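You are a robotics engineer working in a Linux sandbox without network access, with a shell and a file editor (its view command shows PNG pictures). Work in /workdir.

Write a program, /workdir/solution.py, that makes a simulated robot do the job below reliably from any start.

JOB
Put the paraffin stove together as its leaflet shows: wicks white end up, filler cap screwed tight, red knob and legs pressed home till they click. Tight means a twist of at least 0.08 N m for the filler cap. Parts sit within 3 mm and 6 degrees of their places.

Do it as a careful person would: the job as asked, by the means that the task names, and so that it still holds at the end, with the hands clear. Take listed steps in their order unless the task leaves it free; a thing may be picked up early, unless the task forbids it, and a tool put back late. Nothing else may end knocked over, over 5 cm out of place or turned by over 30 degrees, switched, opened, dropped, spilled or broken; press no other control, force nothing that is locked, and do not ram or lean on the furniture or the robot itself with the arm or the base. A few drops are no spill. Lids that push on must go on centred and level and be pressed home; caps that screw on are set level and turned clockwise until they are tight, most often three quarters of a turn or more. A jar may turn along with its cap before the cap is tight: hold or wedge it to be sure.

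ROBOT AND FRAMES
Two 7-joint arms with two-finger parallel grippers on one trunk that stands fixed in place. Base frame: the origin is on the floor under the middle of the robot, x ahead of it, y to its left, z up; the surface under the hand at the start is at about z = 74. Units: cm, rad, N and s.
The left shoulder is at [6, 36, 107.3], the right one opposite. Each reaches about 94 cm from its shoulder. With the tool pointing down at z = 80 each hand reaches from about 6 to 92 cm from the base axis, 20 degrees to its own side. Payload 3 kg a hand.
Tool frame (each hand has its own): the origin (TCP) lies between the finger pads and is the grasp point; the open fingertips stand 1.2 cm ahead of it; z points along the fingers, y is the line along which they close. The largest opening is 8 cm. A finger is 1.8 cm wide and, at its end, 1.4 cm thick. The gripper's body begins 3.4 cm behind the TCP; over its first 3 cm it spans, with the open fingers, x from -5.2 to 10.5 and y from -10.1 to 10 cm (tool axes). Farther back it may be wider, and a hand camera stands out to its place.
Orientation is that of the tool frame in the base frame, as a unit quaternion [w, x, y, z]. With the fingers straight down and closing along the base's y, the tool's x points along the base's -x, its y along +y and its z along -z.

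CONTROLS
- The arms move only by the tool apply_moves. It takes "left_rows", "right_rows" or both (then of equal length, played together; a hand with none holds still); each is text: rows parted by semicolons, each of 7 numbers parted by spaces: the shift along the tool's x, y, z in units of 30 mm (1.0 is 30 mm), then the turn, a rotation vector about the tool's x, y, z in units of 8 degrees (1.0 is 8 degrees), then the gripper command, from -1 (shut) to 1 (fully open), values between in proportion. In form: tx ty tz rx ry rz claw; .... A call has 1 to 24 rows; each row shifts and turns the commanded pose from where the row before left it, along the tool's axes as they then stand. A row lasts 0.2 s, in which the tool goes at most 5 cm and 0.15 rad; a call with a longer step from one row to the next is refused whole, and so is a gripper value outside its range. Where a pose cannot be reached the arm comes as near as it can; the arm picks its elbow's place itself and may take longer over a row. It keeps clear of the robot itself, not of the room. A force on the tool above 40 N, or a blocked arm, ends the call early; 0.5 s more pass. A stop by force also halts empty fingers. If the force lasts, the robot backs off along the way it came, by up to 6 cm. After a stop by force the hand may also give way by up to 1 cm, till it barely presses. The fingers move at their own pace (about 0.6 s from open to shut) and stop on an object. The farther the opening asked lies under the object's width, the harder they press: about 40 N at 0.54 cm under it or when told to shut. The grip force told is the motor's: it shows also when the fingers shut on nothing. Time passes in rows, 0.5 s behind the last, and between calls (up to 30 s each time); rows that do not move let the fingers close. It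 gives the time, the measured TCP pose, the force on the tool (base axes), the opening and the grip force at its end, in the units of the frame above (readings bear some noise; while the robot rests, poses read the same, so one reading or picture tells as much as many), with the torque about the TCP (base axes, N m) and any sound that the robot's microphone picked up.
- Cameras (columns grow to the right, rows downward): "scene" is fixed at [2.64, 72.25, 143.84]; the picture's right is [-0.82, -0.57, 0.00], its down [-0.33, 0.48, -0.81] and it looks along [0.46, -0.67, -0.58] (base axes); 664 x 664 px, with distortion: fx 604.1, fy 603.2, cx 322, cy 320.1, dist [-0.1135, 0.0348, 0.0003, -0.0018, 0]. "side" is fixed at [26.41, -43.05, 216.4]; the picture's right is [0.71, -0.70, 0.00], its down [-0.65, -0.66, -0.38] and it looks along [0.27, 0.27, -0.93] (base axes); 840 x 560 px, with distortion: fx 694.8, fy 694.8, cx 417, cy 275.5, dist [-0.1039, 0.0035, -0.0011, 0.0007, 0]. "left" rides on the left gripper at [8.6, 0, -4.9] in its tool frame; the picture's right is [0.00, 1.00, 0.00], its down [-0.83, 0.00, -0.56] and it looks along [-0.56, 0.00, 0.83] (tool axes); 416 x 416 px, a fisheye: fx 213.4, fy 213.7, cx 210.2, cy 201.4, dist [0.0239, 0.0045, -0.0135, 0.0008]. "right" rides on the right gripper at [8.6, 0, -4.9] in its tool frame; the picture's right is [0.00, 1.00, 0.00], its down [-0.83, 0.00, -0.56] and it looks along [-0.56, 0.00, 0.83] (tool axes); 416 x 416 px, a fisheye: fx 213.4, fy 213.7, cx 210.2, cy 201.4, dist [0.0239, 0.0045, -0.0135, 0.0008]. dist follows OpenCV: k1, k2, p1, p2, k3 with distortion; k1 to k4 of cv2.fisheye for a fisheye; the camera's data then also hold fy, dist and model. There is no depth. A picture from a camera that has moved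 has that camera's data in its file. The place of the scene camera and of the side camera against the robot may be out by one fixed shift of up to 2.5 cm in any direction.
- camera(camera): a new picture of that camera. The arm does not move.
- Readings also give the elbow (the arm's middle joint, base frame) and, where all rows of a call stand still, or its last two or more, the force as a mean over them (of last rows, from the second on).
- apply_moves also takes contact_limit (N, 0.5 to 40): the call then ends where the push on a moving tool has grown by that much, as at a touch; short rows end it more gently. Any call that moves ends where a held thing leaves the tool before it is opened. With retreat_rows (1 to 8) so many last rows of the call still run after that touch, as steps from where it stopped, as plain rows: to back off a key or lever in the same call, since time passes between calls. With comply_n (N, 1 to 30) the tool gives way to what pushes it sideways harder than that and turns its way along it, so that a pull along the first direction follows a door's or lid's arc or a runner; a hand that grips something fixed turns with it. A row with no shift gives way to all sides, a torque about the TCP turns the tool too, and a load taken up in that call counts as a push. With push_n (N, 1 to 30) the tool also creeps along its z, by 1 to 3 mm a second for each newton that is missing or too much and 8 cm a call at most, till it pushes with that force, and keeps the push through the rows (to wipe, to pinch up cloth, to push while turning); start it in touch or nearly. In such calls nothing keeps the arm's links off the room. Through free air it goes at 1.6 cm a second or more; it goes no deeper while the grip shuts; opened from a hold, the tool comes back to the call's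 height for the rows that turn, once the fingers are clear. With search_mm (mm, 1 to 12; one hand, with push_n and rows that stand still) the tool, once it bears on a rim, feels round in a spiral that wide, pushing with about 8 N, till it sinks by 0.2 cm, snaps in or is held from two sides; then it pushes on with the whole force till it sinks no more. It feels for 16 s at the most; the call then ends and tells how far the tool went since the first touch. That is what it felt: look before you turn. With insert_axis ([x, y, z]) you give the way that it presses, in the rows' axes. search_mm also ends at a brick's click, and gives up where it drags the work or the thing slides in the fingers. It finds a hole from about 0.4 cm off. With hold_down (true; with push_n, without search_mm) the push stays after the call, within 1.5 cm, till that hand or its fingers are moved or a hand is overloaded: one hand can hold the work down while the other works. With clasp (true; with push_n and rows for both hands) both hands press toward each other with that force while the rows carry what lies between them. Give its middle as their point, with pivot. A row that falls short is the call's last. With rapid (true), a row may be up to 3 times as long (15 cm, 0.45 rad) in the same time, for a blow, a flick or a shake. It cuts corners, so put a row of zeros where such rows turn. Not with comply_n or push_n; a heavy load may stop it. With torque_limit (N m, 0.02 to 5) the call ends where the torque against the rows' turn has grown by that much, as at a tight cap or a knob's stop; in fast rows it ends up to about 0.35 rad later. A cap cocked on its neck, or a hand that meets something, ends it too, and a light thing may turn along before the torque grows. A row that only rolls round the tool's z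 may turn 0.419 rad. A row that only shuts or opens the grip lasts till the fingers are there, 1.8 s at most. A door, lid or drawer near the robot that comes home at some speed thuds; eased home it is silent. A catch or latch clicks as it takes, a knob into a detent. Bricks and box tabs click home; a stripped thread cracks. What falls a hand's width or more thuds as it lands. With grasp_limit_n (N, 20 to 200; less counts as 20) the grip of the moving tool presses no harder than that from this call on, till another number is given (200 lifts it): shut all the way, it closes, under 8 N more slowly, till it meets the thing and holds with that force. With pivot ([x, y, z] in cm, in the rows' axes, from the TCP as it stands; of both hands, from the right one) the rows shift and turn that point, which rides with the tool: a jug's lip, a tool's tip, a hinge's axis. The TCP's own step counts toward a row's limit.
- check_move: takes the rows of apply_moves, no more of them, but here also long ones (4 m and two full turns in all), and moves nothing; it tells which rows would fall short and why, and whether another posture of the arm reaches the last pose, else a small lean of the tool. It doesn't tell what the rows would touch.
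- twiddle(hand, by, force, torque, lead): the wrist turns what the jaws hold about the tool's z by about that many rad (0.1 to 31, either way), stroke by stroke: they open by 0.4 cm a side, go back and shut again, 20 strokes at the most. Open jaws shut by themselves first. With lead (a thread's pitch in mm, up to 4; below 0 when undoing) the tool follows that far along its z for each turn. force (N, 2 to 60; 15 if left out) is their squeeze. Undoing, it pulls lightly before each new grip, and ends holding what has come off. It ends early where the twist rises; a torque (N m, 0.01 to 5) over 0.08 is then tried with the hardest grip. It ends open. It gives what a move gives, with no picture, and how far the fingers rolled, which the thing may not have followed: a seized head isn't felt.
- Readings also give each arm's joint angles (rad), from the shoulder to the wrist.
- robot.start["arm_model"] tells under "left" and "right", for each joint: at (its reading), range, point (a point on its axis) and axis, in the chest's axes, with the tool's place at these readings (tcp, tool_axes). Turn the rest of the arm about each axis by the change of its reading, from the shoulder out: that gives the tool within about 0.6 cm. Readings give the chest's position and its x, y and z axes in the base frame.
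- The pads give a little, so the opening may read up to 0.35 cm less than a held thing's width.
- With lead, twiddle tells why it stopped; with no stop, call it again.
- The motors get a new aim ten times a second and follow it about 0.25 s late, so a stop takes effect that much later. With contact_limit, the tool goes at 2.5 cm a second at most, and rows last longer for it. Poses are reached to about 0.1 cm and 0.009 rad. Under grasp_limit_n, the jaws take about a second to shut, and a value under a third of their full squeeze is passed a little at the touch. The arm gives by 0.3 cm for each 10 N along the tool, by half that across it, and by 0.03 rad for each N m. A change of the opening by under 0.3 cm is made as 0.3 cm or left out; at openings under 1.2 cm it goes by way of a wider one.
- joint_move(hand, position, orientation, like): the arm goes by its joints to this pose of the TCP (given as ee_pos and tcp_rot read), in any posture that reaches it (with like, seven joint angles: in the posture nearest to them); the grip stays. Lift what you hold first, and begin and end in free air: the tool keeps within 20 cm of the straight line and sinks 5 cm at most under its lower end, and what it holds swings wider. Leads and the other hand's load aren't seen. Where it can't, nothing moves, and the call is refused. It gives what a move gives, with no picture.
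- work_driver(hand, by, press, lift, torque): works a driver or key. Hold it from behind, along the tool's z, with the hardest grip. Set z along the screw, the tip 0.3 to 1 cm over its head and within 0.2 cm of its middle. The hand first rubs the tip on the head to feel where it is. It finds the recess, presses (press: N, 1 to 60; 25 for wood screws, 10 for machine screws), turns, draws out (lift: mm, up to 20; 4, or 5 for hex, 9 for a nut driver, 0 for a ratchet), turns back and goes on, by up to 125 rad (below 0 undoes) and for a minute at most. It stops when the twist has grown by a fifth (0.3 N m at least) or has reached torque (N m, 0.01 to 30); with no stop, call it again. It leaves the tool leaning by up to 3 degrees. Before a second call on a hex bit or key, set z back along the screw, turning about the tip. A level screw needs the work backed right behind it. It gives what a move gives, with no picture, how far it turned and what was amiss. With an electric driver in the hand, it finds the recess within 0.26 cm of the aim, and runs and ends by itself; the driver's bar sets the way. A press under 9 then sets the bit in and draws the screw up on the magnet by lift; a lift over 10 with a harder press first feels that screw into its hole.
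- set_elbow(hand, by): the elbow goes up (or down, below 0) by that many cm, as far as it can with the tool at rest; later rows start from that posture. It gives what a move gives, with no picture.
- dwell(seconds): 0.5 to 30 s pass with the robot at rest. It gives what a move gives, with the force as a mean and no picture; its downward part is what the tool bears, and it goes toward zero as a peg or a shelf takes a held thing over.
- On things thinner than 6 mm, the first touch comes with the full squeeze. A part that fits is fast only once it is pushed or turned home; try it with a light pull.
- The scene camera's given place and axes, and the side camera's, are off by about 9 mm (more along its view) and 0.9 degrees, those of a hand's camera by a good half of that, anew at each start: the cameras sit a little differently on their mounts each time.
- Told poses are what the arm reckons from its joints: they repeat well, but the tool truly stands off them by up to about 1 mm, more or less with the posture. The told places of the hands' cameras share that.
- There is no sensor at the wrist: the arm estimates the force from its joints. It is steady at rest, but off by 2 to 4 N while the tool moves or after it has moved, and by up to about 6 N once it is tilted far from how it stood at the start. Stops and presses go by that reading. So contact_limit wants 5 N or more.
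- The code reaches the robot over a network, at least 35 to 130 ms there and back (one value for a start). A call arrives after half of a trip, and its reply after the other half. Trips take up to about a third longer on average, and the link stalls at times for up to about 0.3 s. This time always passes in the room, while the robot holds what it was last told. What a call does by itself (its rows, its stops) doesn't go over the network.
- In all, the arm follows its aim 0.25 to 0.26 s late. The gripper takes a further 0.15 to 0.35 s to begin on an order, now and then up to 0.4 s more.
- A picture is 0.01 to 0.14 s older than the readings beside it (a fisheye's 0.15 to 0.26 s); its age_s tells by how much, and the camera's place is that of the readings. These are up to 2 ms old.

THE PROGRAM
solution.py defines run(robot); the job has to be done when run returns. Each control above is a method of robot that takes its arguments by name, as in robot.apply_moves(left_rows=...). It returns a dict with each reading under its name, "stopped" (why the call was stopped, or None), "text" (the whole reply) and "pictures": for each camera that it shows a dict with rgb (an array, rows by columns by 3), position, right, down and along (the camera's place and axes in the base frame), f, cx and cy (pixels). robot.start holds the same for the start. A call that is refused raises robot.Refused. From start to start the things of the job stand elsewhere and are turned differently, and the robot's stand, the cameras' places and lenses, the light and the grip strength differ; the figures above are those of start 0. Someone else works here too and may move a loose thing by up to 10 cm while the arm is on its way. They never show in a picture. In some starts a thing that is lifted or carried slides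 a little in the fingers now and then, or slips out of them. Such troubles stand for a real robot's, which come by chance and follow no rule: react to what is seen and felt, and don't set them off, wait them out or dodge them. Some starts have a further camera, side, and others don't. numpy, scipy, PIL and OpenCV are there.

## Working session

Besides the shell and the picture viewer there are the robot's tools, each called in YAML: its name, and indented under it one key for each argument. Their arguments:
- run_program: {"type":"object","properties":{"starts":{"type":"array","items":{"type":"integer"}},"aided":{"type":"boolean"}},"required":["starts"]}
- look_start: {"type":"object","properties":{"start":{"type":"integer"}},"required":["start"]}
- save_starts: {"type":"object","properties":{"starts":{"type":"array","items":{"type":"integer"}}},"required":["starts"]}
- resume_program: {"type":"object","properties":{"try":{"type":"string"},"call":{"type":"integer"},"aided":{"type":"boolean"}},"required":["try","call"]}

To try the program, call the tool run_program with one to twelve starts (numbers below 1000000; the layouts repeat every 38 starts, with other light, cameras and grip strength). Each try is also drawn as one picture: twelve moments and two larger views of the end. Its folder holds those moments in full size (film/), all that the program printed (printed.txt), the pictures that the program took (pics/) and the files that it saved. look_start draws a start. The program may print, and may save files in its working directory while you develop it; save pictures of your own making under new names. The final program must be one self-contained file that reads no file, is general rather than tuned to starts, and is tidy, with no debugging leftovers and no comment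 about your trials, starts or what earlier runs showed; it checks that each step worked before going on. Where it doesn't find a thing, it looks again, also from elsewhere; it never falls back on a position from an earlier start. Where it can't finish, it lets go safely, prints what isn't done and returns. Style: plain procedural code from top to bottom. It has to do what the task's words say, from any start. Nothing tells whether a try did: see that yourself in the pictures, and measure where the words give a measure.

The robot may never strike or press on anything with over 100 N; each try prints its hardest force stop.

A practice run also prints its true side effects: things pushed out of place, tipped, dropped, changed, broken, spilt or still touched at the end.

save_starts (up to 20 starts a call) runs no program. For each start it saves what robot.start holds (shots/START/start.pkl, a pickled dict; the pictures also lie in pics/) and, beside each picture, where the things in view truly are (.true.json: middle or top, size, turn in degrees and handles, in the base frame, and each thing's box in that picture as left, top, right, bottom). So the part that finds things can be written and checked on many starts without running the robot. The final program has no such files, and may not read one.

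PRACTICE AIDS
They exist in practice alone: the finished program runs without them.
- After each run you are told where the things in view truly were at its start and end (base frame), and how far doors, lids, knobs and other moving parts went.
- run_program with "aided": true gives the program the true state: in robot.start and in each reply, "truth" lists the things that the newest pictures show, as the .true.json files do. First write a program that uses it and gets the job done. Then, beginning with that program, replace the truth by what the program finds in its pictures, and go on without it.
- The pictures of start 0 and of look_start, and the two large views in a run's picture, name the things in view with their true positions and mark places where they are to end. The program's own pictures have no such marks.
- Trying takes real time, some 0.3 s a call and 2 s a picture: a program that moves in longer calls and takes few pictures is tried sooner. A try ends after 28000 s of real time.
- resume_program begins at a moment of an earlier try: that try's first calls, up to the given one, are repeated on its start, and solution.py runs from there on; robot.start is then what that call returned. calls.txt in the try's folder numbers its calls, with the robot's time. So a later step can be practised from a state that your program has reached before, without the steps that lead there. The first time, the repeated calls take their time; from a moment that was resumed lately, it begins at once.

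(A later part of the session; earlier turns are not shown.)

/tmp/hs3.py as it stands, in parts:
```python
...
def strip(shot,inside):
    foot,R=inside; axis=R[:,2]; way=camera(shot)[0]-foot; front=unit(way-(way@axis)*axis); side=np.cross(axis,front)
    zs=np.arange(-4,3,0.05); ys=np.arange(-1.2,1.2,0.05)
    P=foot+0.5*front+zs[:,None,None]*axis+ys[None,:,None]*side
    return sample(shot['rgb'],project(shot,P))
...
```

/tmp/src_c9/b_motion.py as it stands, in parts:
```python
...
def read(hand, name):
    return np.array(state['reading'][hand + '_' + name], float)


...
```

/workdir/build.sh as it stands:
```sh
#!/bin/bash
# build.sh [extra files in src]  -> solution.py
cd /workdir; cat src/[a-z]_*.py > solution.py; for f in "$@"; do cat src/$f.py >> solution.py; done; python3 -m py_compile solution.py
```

run_program:
  starts: [1,3,7,10,13,21]
  aided: true

```text
start 1: the program ran to its end; ended at 4815 s after 2211 calls; force stops 0; side effects: st inner was dropped, not set down; st outer was dropped, not set down; st shield was dropped, not set down; st support was dropped, not set down; picture: runs/046_start1/film.png
truly, at the start (base frame, cm): stove tank middle [60.2, -2.7, 79.1], turned -91.0 degrees; wick middle [51.0, -20.1, 77.5], turned -91.0 degrees; wick middle [50.9, -24.1, 77.5], turned -91.0 degrees; wick middle [50.9, -28.1, 77.5], turned -91.0 degrees; wick middle [50.9, -32.1, 77.5], turned -91.0 degrees; wick middle [56.0, -20.2, 77.5], turned -91.0 degrees; wick middle [55.9, -24.2, 77.5], turned -91.0 degrees; wick middle [55.9, -28.2, 77.5], turned -91.0 degrees; heat shield middle [75.8, -41.7, 79.8], turned 112.0 degrees; wick middle [55.9, -32.2, 77.5], turned -91.0 degrees; inner flame sleeve middle [57.8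, -39.2, 79.5], turned -105.0 degrees; outer flame sleeve middle [82.3, -0.9, 79.0], turned 158.0 degrees; pan support middle [68.5, 26.2, 76.6], turned -91.0 degrees; stove leg middle [52.0, 30.9, 81.5], turned -91.0 degrees; stove leg middle [52.0, 25.4, 81.5], turned -91.0 degrees; filler cap middle [49.0, 20.1, 76.1], turned -180.0 degrees
truly, at the end (base frame, cm): stove tank middle [60.2, -2.7, 79.1], turned -91.0 degrees; wick middle [63.9, -4.1, 84.0], turned -79.0 degrees; wick middle [61.7, 0.9, 83.9], turned -59.0 degrees; wick middle [56.6, -1.2, 83.9], turned -72.0 degrees; wick middle [58.7, -6.3, 83.9], turned -41.0 degrees; wick middle [61.7, -6.3, 83.9], turned -89.0 degrees; wick middle [63.9, -1.2, 83.9], turned -69.0 degrees; wick middle [58.8, 0.9, 83.9], turned -106.0 degrees; heat shield middle [87.1, -8.0, 81.3], turned -4.0 degrees; wick middle [56.6, -4.1, 83.9], turned -62.0 degrees; inner flame sleeve middle [88.7, -18.2, 76.8], turned -3.0 degrees; outer flame sleeve middle [98.6, 7.2, 78.1], turned 41.0 degrees; pan support middle [69.7, 2.6, 80.9], turned -86.0 degrees; stove leg middle [64.9, 5.2, 86.7], turned -106.0 degrees; stove leg middle [64.7, -10.7, 86.7], turned 75.0 degrees; filler cap middle [53.6, -10.5, 81.4], turned -170.0 degrees
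Trying again: the filler cap is not where it was
Trying again: dropped on purpose
Trying again: dropped on purpose
Trying again: there is no way to take the inner sleeve
Trying again: there is no way to take the inner sleeve
Trying again: dropped on purpose
Trying again: no outer sleeve was found
Trying again: no outer sleeve was found
Trying again: dropped on purpose
Trying again: no heat shield was found
Trying again: no heat shield was found
Trying again: dropped on purpose
Trying again: dropped on purpose
Trying again: no leg was found
Trying again: dropped on purpose
Trying again: no pan support was found
Trying again: no pan support was found
Not done: inner sleeve, outer sleeve, heat shield, pan support

start 3: the program ran to its end; ended at 5068 s after 2238 calls; force stops 0; side effects: none; picture: runs/046_start3/film.png
truly, at the start (base frame, cm): stove tank middle [61.5, -0.5, 79.1], turned -86.0 degrees; wick middle [53.8, -18.6, 77.5], turned -86.0 degrees; wick middle [54.2, -22.6, 77.5], turned -86.0 degrees; wick middle [54.5, -26.6, 77.5], turned -86.0 degrees; wick middle [54.8, -30.6, 77.5], turned -86.0 degrees; wick middle [58.8, -18.3, 77.5], turned -86.0 degrees; wick middle [59.1, -22.2, 77.5], turned -86.0 degrees; wick middle [59.4, -26.2, 77.5], turned -86.0 degrees; heat shield middle [71.8, -38.7, 80.0], turned 4.0 degrees; wick middle [59.8, -30.2, 77.5], turned -86.0 degrees; inner flame sleeve middle [53.0, -39.0, 79.5], turned -15.0 degrees; outer flame sleeve middle [76.3, -17.9, 79.3], turned -86.0 degrees; pan support middle [75.7, 32.3, 76.6], turned -97.0 degrees; stove leg middle [50.4, 32.2, 81.5], turned -86.0 degrees; stove leg middle [50.8, 26.8, 81.5], turned -86.0 degrees; filler cap middle [49.7,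 21.8, 76.1], turned 65.0 degrees
truly, at the end (base frame, cm): stove tank middle [61.4, -0.5, 79.1], turned -86.0 degrees; wick middle [65.1, -1.8, 83.9], turned -71.0 degrees; wick middle [62.6, 3.2, 83.9], turned -64.0 degrees; wick middle [57.7, 0.7, 83.9], turned -46.0 degrees; wick middle [60.2, -4.2, 83.9], turned 38.0 degrees; wick middle [63.2, -4.0, 83.9], turned -92.0 degrees; wick middle [64.9, 1.2, 83.9], turned -70.0 degrees; wick middle [59.7, 2.9, 83.9], turned -140.0 degrees; heat shield middle [61.4, -0.5, 86.3], turned -142.0 degrees; wick middle [58.0, -2.3, 83.9], turned -14.0 degrees; inner flame sleeve middle [62.5, 18.8, 78.0], turned 5.0 degrees; outer flame sleeve middle [54.5, 16.1, 79.3], turned -177.0 degrees; pan support middle [69.4, -9.0, 84.8], turned -113.0 degrees; stove leg middle [66.6, -8.1, 86.7], turned -103.0 degrees; stove leg middle [59.9, 0.7, 86.7], turned 87.0 degrees; filler cap middle [55.5, -8.8, 81.4], turned -5.0 degrees
Trying again: dropped on purpose
Trying again: dropped on purpose
Trying again: no inner sleeve was found
Trying again: no inner sleeve was found
Trying again: dropped on purpose
Trying again: the outer sleeve does not go into its place
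Passing over: the left hand did not get down to its place
Trying again: the outer sleeve does not go into its place
Trying again: dropped on purpose
Trying again: dropped on purpose
Trying again: no leg was found
Trying again: no leg was found
Trying again: no leg was found
Trying again: dropped on purpose
Trying again: no pan support was found
Trying again: no pan support was found
Not done: inner sleeve, outer sleeve, leg, pan support

start 7: the program ran to its end; ended at 1070 s after 465 calls; force stops 1, the hardest at 40 N; side effects: st filler on the floor; picture: runs/046_start7/film.png
truly, at the start (base frame, cm): stove tank middle [52.4, 16.5, 79.1], turned -92.0 degrees; wick middle [42.8, -0.7, 77.5], turned -92.0 degrees; wick middle [42.7, -4.7, 77.5], turned -92.0 degrees; wick middle [42.5, -8.7, 77.5], turned -92.0 degrees; wick middle [42.4, -12.7, 77.5], turned -92.0 degrees; wick middle [47.8, -0.8, 77.5], turned -92.0 degrees; wick middle [47.7, -4.8, 77.5], turned -92.0 degrees; wick middle [47.5, -8.8, 77.5], turned -92.0 degrees; heat shield middle [62.8, -24.2, 80.0], turned -44.0 degrees; wick middle [47.4, -12.8, 77.5], turned -92.0 degrees; inner flame sleeve middle [47.4, -25.7, 79.5], turned 93.0 degrees; outer flame sleeve middle [62.4, -3.3, 79.3], turned 172.0 degrees; pan support middle [63.7, 53.1, 76.6], turned -159.0 degrees; stove leg middle [45.0, 50.3, 81.5], turned -92.0 degrees; stove leg middle [44.8, 44.8, 81.5], turned -92.0 degrees; filler cap middle [44.2, 32.0, 76.1], turned -28.0 degrees
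truly, at the end (base frame, cm): stove tank middle [52.4, 16.5, 79.1], turned -92.0 degrees; wick middle [42.8, -0.7, 77.5], turned -92.0 degrees; wick middle [42.7, -4.7, 77.5], turned -92.0 degrees; wick middle [42.5, -8.7, 77.5], turned -92.0 degrees; wick middle [42.4, -12.7, 77.5], turned -92.0 degrees; wick middle [47.8, -0.8, 77.5], turned -92.0 degrees; wick middle [47.7, -4.8, 77.5], turned -92.0 degrees; wick middle [47.5, -8.8, 77.5], turned -92.0 degrees; heat shield middle [62.9, -24.2, 80.0], turned -44.0 degrees; wick middle [47.4, -12.8, 77.5], turned -92.0 degrees; inner flame sleeve middle [47.4, -25.7, 79.5], turned 93.0 degrees; outer flame sleeve middle [62.4, -3.3, 79.3], turned 172.0 degrees; pan support middle [63.7, 53.1, 76.6], turned -159.0 degrees; stove leg middle [45.0, 50.3, 81.5], turned -92.0 degrees; stove leg middle [44.8, 44.8, 81.5], turned -92.0 degrees; filler cap middle [19.9, 24.1, 0.9], turned 153.0 degrees
Trying again: dropped on purpose
Trying again: no filler cap was found
Trying again: no filler cap was found
Trying again: the fingers did not close on the filler cap
Trying again: the fingers did not close on the filler cap
Trying again: the fingers did not close on the filler cap
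Stopped: too many tries have failed
Not done: filler cap, red knob, wick, inner sleeve, outer sleeve, heat shield, leg, pan support

start 10: the program ran to its end; ended at 2758 s after 1318 calls; force stops 1, the hardest at 41 N; side effects: none; picture: runs/046_start10/film.png
truly, at the start (base frame, cm): stove tank middle [67.1, 1.1, 79.1], turned 79.0 degrees; wick middle [46.4, -21.9, 77.5], turned -88.0 degrees; wick middle [46.5, -25.9, 77.5], turned -88.0 degrees; wick middle [46.7, -29.9, 77.5], turned -88.0 degrees; wick middle [46.8, -33.9, 77.5], turned -88.0 degrees; wick middle [51.4, -21.7, 77.5], turned -88.0 degrees; wick middle [51.5, -25.7, 77.5], turned -88.0 degrees; wick middle [51.7, -29.7, 77.5], turned -88.0 degrees; heat shield middle [71.6, -44.4, 79.7], turned -133.0 degrees; wick middle [51.8, -33.7, 77.5], turned -88.0 degrees; inner flame sleeve middle [54.7, -41.2, 79.5], turned -43.0 degrees; outer flame sleeve middle [58.9, -20.8, 79.3], turned 2.0 degrees; pan support middle [63.6, 33.5, 76.6], turned 140.0 degrees; stove leg middle [45.3, 29.1, 81.5], turned -88.0 degrees; stove leg middle [45.5, 23.6, 81.5], turned -88.0 degrees; filler cap middle [44.7, 42.3, 74.9], turned 32.0 degrees
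truly, at the end (base frame, cm): stove tank middle [67.1, 1.2, 79.1], turned 79.0 degrees; wick middle [63.9, 3.3, 83.9], turned -59.0 degrees; wick middle [65.0, -2.1, 83.9], turned -55.0 degrees; wick middle [70.4, -1.0, 83.9], turned -71.0 degrees; wick middle [69.3, 4.4, 83.9], turned -41.0 degrees; wick middle [66.4, 5.0, 83.9], turned 30.0 degrees; wick middle [63.3, 0.3, 83.9], turned -26.0 degrees; wick middle [67.9, -2.7, 83.9], turned -114.0 degrees; heat shield middle [67.1, 1.1, 86.3], turned -86.0 degrees; wick middle [70.9, 2.0, 83.9], turned -31.0 degrees; inner flame sleeve middle [58.1, -21.1, 79.5], turned -33.0 degrees; outer flame sleeve middle [59.0, -20.6, 79.3], turned 3.0 degrees; pan support middle [67.2, 1.2, 92.6], turned -160.0 degrees; stove leg middle [64.1, 9.8, 86.7], turned -107.0 degrees; stove leg middle [53.1, 28.0, 75.8], turned 41.0 degrees; filler cap middle [75.0, 7.6, 81.3], turned -117.0 degrees
Trying again: dropped on purpose
Trying again: dropped on purpose
Trying again: stopped in row 4 (right hand): the force on the tool passed its limit at 41 N (the readings are from after the stop); the commanded pose is now the measured one
Trying again: there is no way to take the inner sleeve
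Trying again: there is no way to take the outer sleeve
Trying again: there is no way to take the outer sleeve
Trying again: there is no way to take the outer sleeve
Trying again: the right hand did not get to its place
Trying again: dropped on purpose
Trying again: there is no way to take the leg
Trying again: there is no way to take the leg
Trying again: there is no way to take the leg
Trying again: the left hand did not get to its place
Trying again: the pan support does not sit in its place
Trying again: the pan support does not sit in its place
Not done: inner sleeve, outer sleeve, leg, pan support

start 13: the program ran to its end; ended at 5094 s after 2321 calls; force stops 0; side effects: none; picture: runs/046_start13/film.png
truly, at the start (base frame, cm): stove tank middle [44.9, 10.4, 79.1], turned -90.0 degrees; wick middle [35.8, -7.1, 77.5], turned -90.0 degrees; wick middle [35.8, -11.1, 77.5], turned -90.0 degrees; wick middle [35.8, -15.1, 77.5], turned -90.0 degrees; wick middle [35.7, -19.1, 77.5], turned -90.0 degrees; wick middle [40.8, -7.1, 77.5], turned -90.0 degrees; wick middle [40.8, -11.1, 77.5], turned -90.0 degrees; wick middle [40.8, -15.1, 77.5], turned -90.0 degrees; heat shield middle [61.8, -32.3, 79.5], turned -48.0 degrees; wick middle [40.7, -19.1, 77.5], turned -90.0 degrees; inner flame sleeve middle [40.5, -25.1, 79.5], turned 162.0 degrees; outer flame sleeve middle [50.3, -11.5, 79.3], turned 23.0 degrees; pan support middle [60.1, 46.3, 76.5], turned 106.0 degrees; stove leg middle [36.6, 43.9, 81.5], turned -90.0 degrees; stove leg middle [36.5, 38.4, 81.5], turned -90.0 degrees; filler cap middle [35.6, 27.0, 76.1], turned -120.0 degrees
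truly, at the end (base frame, cm): stove tank middle [44.9, 10.4, 79.1], turned -90.0 degrees; wick middle [48.5, 8.8, 83.9], turned -31.0 degrees; wick middle [46.4, 13.9, 83.9], turned -24.0 degrees; wick middle [41.3, 11.9, 83.9], turned -74.0 degrees; wick middle [46.5, 6.6, 84.0], turned -138.0 degrees; wick middle [48.5, 11.8, 83.9], turned -26.0 degrees; wick middle [43.4, 13.9, 83.9], turned -11.0 degrees; heat shield middle [56.8, -5.0, 82.3], turned -26.0 degrees; wick middle [41.3, 8.9, 83.9], turned -59.0 degrees; inner flame sleeve middle [45.0, 9.3, 86.4], turned -145.0 degrees; outer flame sleeve middle [44.8, 9.7, 86.1], turned 61.0 degrees; pan support middle [41.6, 5.0, 86.2], turned 43.0 degrees; stove leg middle [49.5, 2.4, 86.7], turned -127.0 degrees; stove leg middle [43.3, 12.1, 88.2], turned -176.0 degrees; filler cap middle [38.3, 2.6, 81.4], turned 28.0 degrees; stove leg middle [49.6, 18.3, 86.7], turned -136.0 degrees
Trying again: dropped on purpose
Trying again: stopped in row 4 (left hand): the held thing left the tool; the commanded pose is now the measured one
Trying again: dropped on purpose
Trying again: dropped on purpose
Trying again: no heat shield was found
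Trying again: no heat shield was found
Trying again: dropped on purpose
Trying again: no leg was found
Trying again: no leg was found
Trying again: no leg was found
Trying again: dropped on purpose
Trying again: no pan support was found
Trying again: no pan support was found
Not done: heat shield, leg, pan support

start 21: the program ran to its end; ended at 4593 s after 2167 calls; force stops 0; side effects: st leg0 on the floor; st outer was dropped, not set down; st inner was dropped, not set down; st support was dropped, not set down; st shield was dropped, not set down; picture: runs/046_start21/film.png
truly, at the start (base frame, cm): stove tank middle [59.6, 1.0, 79.1], turned -90.0 degrees; wick middle [50.7, -16.6, 77.5], turned -90.0 degrees; wick middle [50.7, -20.6, 77.5], turned -90.0 degrees; wick middle [50.8, -24.6, 77.5], turned -90.0 degrees; wick middle [50.8, -28.6, 77.5], turned -90.0 degrees; wick middle [55.7, -16.6, 77.5], turned -90.0 degrees; wick middle [55.7, -20.6, 77.5], turned -90.0 degrees; wick middle [55.8, -24.6, 77.5], turned -90.0 degrees; heat shield middle [76.5, -34.2, 80.0], turned -66.0 degrees; wick middle [55.8, -28.6, 77.5], turned -90.0 degrees; inner flame sleeve middle [51.0, -41.8, 79.5], turned 38.0 degrees; outer flame sleeve middle [81.7, -16.4, 79.0], turned -93.0 degrees; pan support middle [67.3, 41.0, 76.6], turned 110.0 degrees; stove leg middle [50.8, 34.4, 81.5], turned -90.0 degrees; stove leg middle [50.9, 28.9, 81.5], turned -90.0 degrees; filler cap middle [49.8, 47.2, 74.9], turned 108.0 degrees
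truly, at the end (base frame, cm): stove tank middle [59.6, 0.9, 79.1], turned -90.0 degrees; wick middle [63.2, -0.5, 83.9], turned -77.0 degrees; wick middle [61.1, 4.6, 83.9], turned -68.0 degrees; wick middle [56.0, 2.4, 83.9], turned -72.0 degrees; wick middle [58.1, -2.7, 83.9], turned -5.0 degrees; wick middle [61.1, -2.7, 83.9], turned -82.0 degrees; wick middle [63.2, 2.4, 83.9], turned -74.0 degrees; wick middle [58.1, 4.5, 83.9], turned -106.0 degrees; heat shield middle [85.0, -8.2, 81.3], turned -138.0 degrees; wick middle [56.0, -0.6, 83.9], turned -54.0 degrees; inner flame sleeve middle [59.6, 0.9, 85.9], turned 77.0 degrees; outer flame sleeve middle [77.7, 17.0, 80.5], turned -18.0 degrees; pan support middle [58.7, 12.0, 83.6], turned 55.0 degrees; stove leg middle [64.2, 8.9, 86.7], turned -110.0 degrees; stove leg middle [64.3, -7.0, 86.7], turned -151.0 degrees; filler cap middle [53.1, -6.9, 81.4], turned -6.0 degrees
Trying again: dropped on purpose
Trying again: dropped on purpose
Trying again: dropped on purpose
Trying again: no outer sleeve was found
Trying again: no outer sleeve was found
Trying again: dropped on purpose
Trying again: no heat shield was found
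Trying again: no heat shield was found
Trying again: dropped on purpose
Trying again: dropped on purpose
Trying again: no leg was found
Trying again: no leg was found
Trying again: dropped on purpose
Trying again: no pan support was found
Trying again: no pan support was found
Not done: outer sleeve, heat shield, leg, pan support
```

```bash
cd /workdir; for s in 1 3 7 10 13 21; do echo == $s; grep -h "NOTE DROP\|GIVEN UP" runs/046_start$s/log.txt | sed 's/NOTE //' | cut -c1-150; done
```

```text
== 1
 352 p52 DROP ('filler cap', 0) from [56. -4. 89.] r 4 to [([54.9, -3.0, 83.2], 38, 'r 5')]
1272 p145 DROP ('inner sleeve', 0) from [ 60. -15.  91.] r 12 to [([89.3, -18.1, 76.8], 90, 'r 33')]
1649 p209 GIVEN UP (('inner sleeve', 0),)
1688 p213 DROP ('outer sleeve', 0) from [73.  2. 94.] r 13 to [([98.6, 7.2, 78.1], 180, 'r 40')]
2269 p321 GIVEN UP (('outer sleeve', 0),)
2316 p325 DROP ('heat shield', 0) from [72. -5. 94.] r 12 to [([87.1, -8.0, 81.3], 157, 'r 27')]
2903 p433 GIVEN UP (('heat shield', 0),)
2940 p434 DROP ('leg', 0) from [63. -6. 90.] r 5 to [([58.9, -1.2, 83.4], 90, 'r 2')]
3234 p472 DROP ('leg', 2) from [51.  2. 89.] r 10 to [([64.9, 5.2, 86.7], 0, 'r 9')]
3923 p578 DROP ('pan support', 0) from [70.  3. 98.] r 11 to [([69.7, 2.6, 80.9], 24, 'r 11')]
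4809 p721 GIVEN UP (('pan support', 0),)
== 3
 166 p24 DROP ('filler cap', 0) from [53. 12. 90.] r 15 to [([53.3, 12.4, 76.1], 0, 'r 15')]
1079 p113 DROP ('inner sleeve', 0) from [61. -2. 92.] r 1 to [([61.5, -0.7, 87.1], 62, 'r 0')]
1837 p246 GIVEN UP (('inner sleeve', 0),)
1879 p250 DROP ('outer sleeve', 0) from [71.  1. 94.] r 9 to [([87.8, 3.7, 78.1], 180, 'r 27')]
2257 p304 GIVEN UP (('outer sleeve', 0),)
2305 p308 DROP ('heat shield', 0) from [70. 10. 96.] r 14 to [([92.6, 26.2, 78.7], 180, 'r 41')]
2465 p332 DROP ('leg', 0) from [63. -0. 95.] r 2 to [([63.1, 0.0, 89.1], 0, 'r 2')]
4084 p586 GIVEN UP (('leg', 2),)
4132 p590 DROP ('pan support', 0) from [74. -8. 99.] r 15 to [([69.4, -9.0, 84.8], 56, 'r 12')]
5062 p733 GIVEN UP (('pan support', 0),)
== 7
 167 p24 DROP ('filler cap', 0) from [46. 24. 90.] r 10 to [([19.9, 24.1, 0.9], 0, 'r 33')]
 958 p150 GIVEN UP (('filler cap', 0),)
1064 p159 GIVEN UP (('filler cap', 0),)
== 10
 164 p24 DROP ('filler cap', 0) from [60.  3. 91.] r 7 to [([53.0, 5.7, 76.1], 0, 'r 15')]
1047 p113 DROP ('inner sleeve', 0) from [ 61. -19.  90.] r 21 to [([58.1, -21.1, 79.5], 0, 'r 24')]
1390 p168 GIVEN UP (('inner sleeve', 0),)
1612 p207 GIVEN UP (('outer sleeve', 0),)
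1849 p235 DROP ('leg', 0) from [53. 18. 95.] r 22 to [([53.0, 28.0, 75.8], 90, 'r 30')]
2484 p329 GIVEN UP (('leg', 2),)
2753 p370 GIVEN UP (('pan support', 0),)
== 13
 174 p24 DROP ('filler cap', 0) from [45. 19. 89.] r 8 to [([44.7, 24.3, 76.1], 180, 'r 14')]
1488 p159 DROP ('outer sleeve', 0) from [49.  7. 94.] r 5 to [([60.5, -2.1, 79.3], 180, 'r 20')]
1670 p186 DROP ('heat shield', 0) from [56. -4. 93.] r 18 to [([56.8, -5.0, 82.3], 22, 'r 19')]
2432 p329 GIVEN UP (('heat shield', 0),)
2462 p330 DROP ('leg', 0) from [42. 13. 94.] r 4 to [([43.6, 13.9, 88.3], 22, 'r 4')]
4096 p598 GIVEN UP (('leg', 2),)
4143 p602 DROP ('pan support', 0) from [42.  7. 99.] r 5 to [([41.6, 5.0, 86.2], 44, 'r 6')]
5088 p745 GIVEN UP (('pan support', 0),)
== 21
 159 p24 DROP ('filler cap', 0) from [57. -2. 92.] r 4 to [([56.6, -1.6, 83.9], 0, 'r 4')]
 995 p113 DROP ('inner sleeve', 0) from [ 56. -18.  91.] r 20 to [([55.6, -18.4, 80.7], 0, 'r 20')]
1238 p149 DROP ('outer sleeve', 0) from [67. 11. 96.] r 13 to [([77.7, 17.0, 80.5], 90, 'r 24')]
1808 p257 GIVEN UP (('outer sleeve', 0),)
1849 p261 DROP ('heat shield', 0) from [72. -4. 94.] r 13 to [([85.0, -8.2, 81.3], 157, 'r 27')]
2422 p369 GIVEN UP (('heat shield', 0),)
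2448 p370 DROP ('leg', 0) from [55. 18. 93.] r 18 to [([55.0, 18.0, 81.5], 0, 'r 18')]
2729 p408 DROP ('leg', 2) from [50.  8. 89.] r 11 to [([64.2, 8.9, 86.7], 0, 'r 9')]
3657 p569 GIVEN UP (('leg', 2),)
3702 p573 DROP ('pan support', 0) from [59. 11. 98.] r 10 to [([58.7, 12.0, 83.6], 44, 'r 11')]
4587 p716 GIVEN UP (('pan support', 0),)
```

```bash
cd /workdir; ./build.sh dbg; cat > ok.py <<'EOF'
# prints per start: result line, troubles, sim time
import sys,glob,re
for d in sorted(glob.glob('/workdir/runs/%s*'%sys.argv[1]),key=lambda d:int(d.split('start')[-1])):
    P=open(d+'/printed.txt').read().strip().split('\n')
    print(d.split('/')[-1], '|', ' / '.join(p[:70] for p in P[-6:]))
EOF
```

```text
(no output)
```

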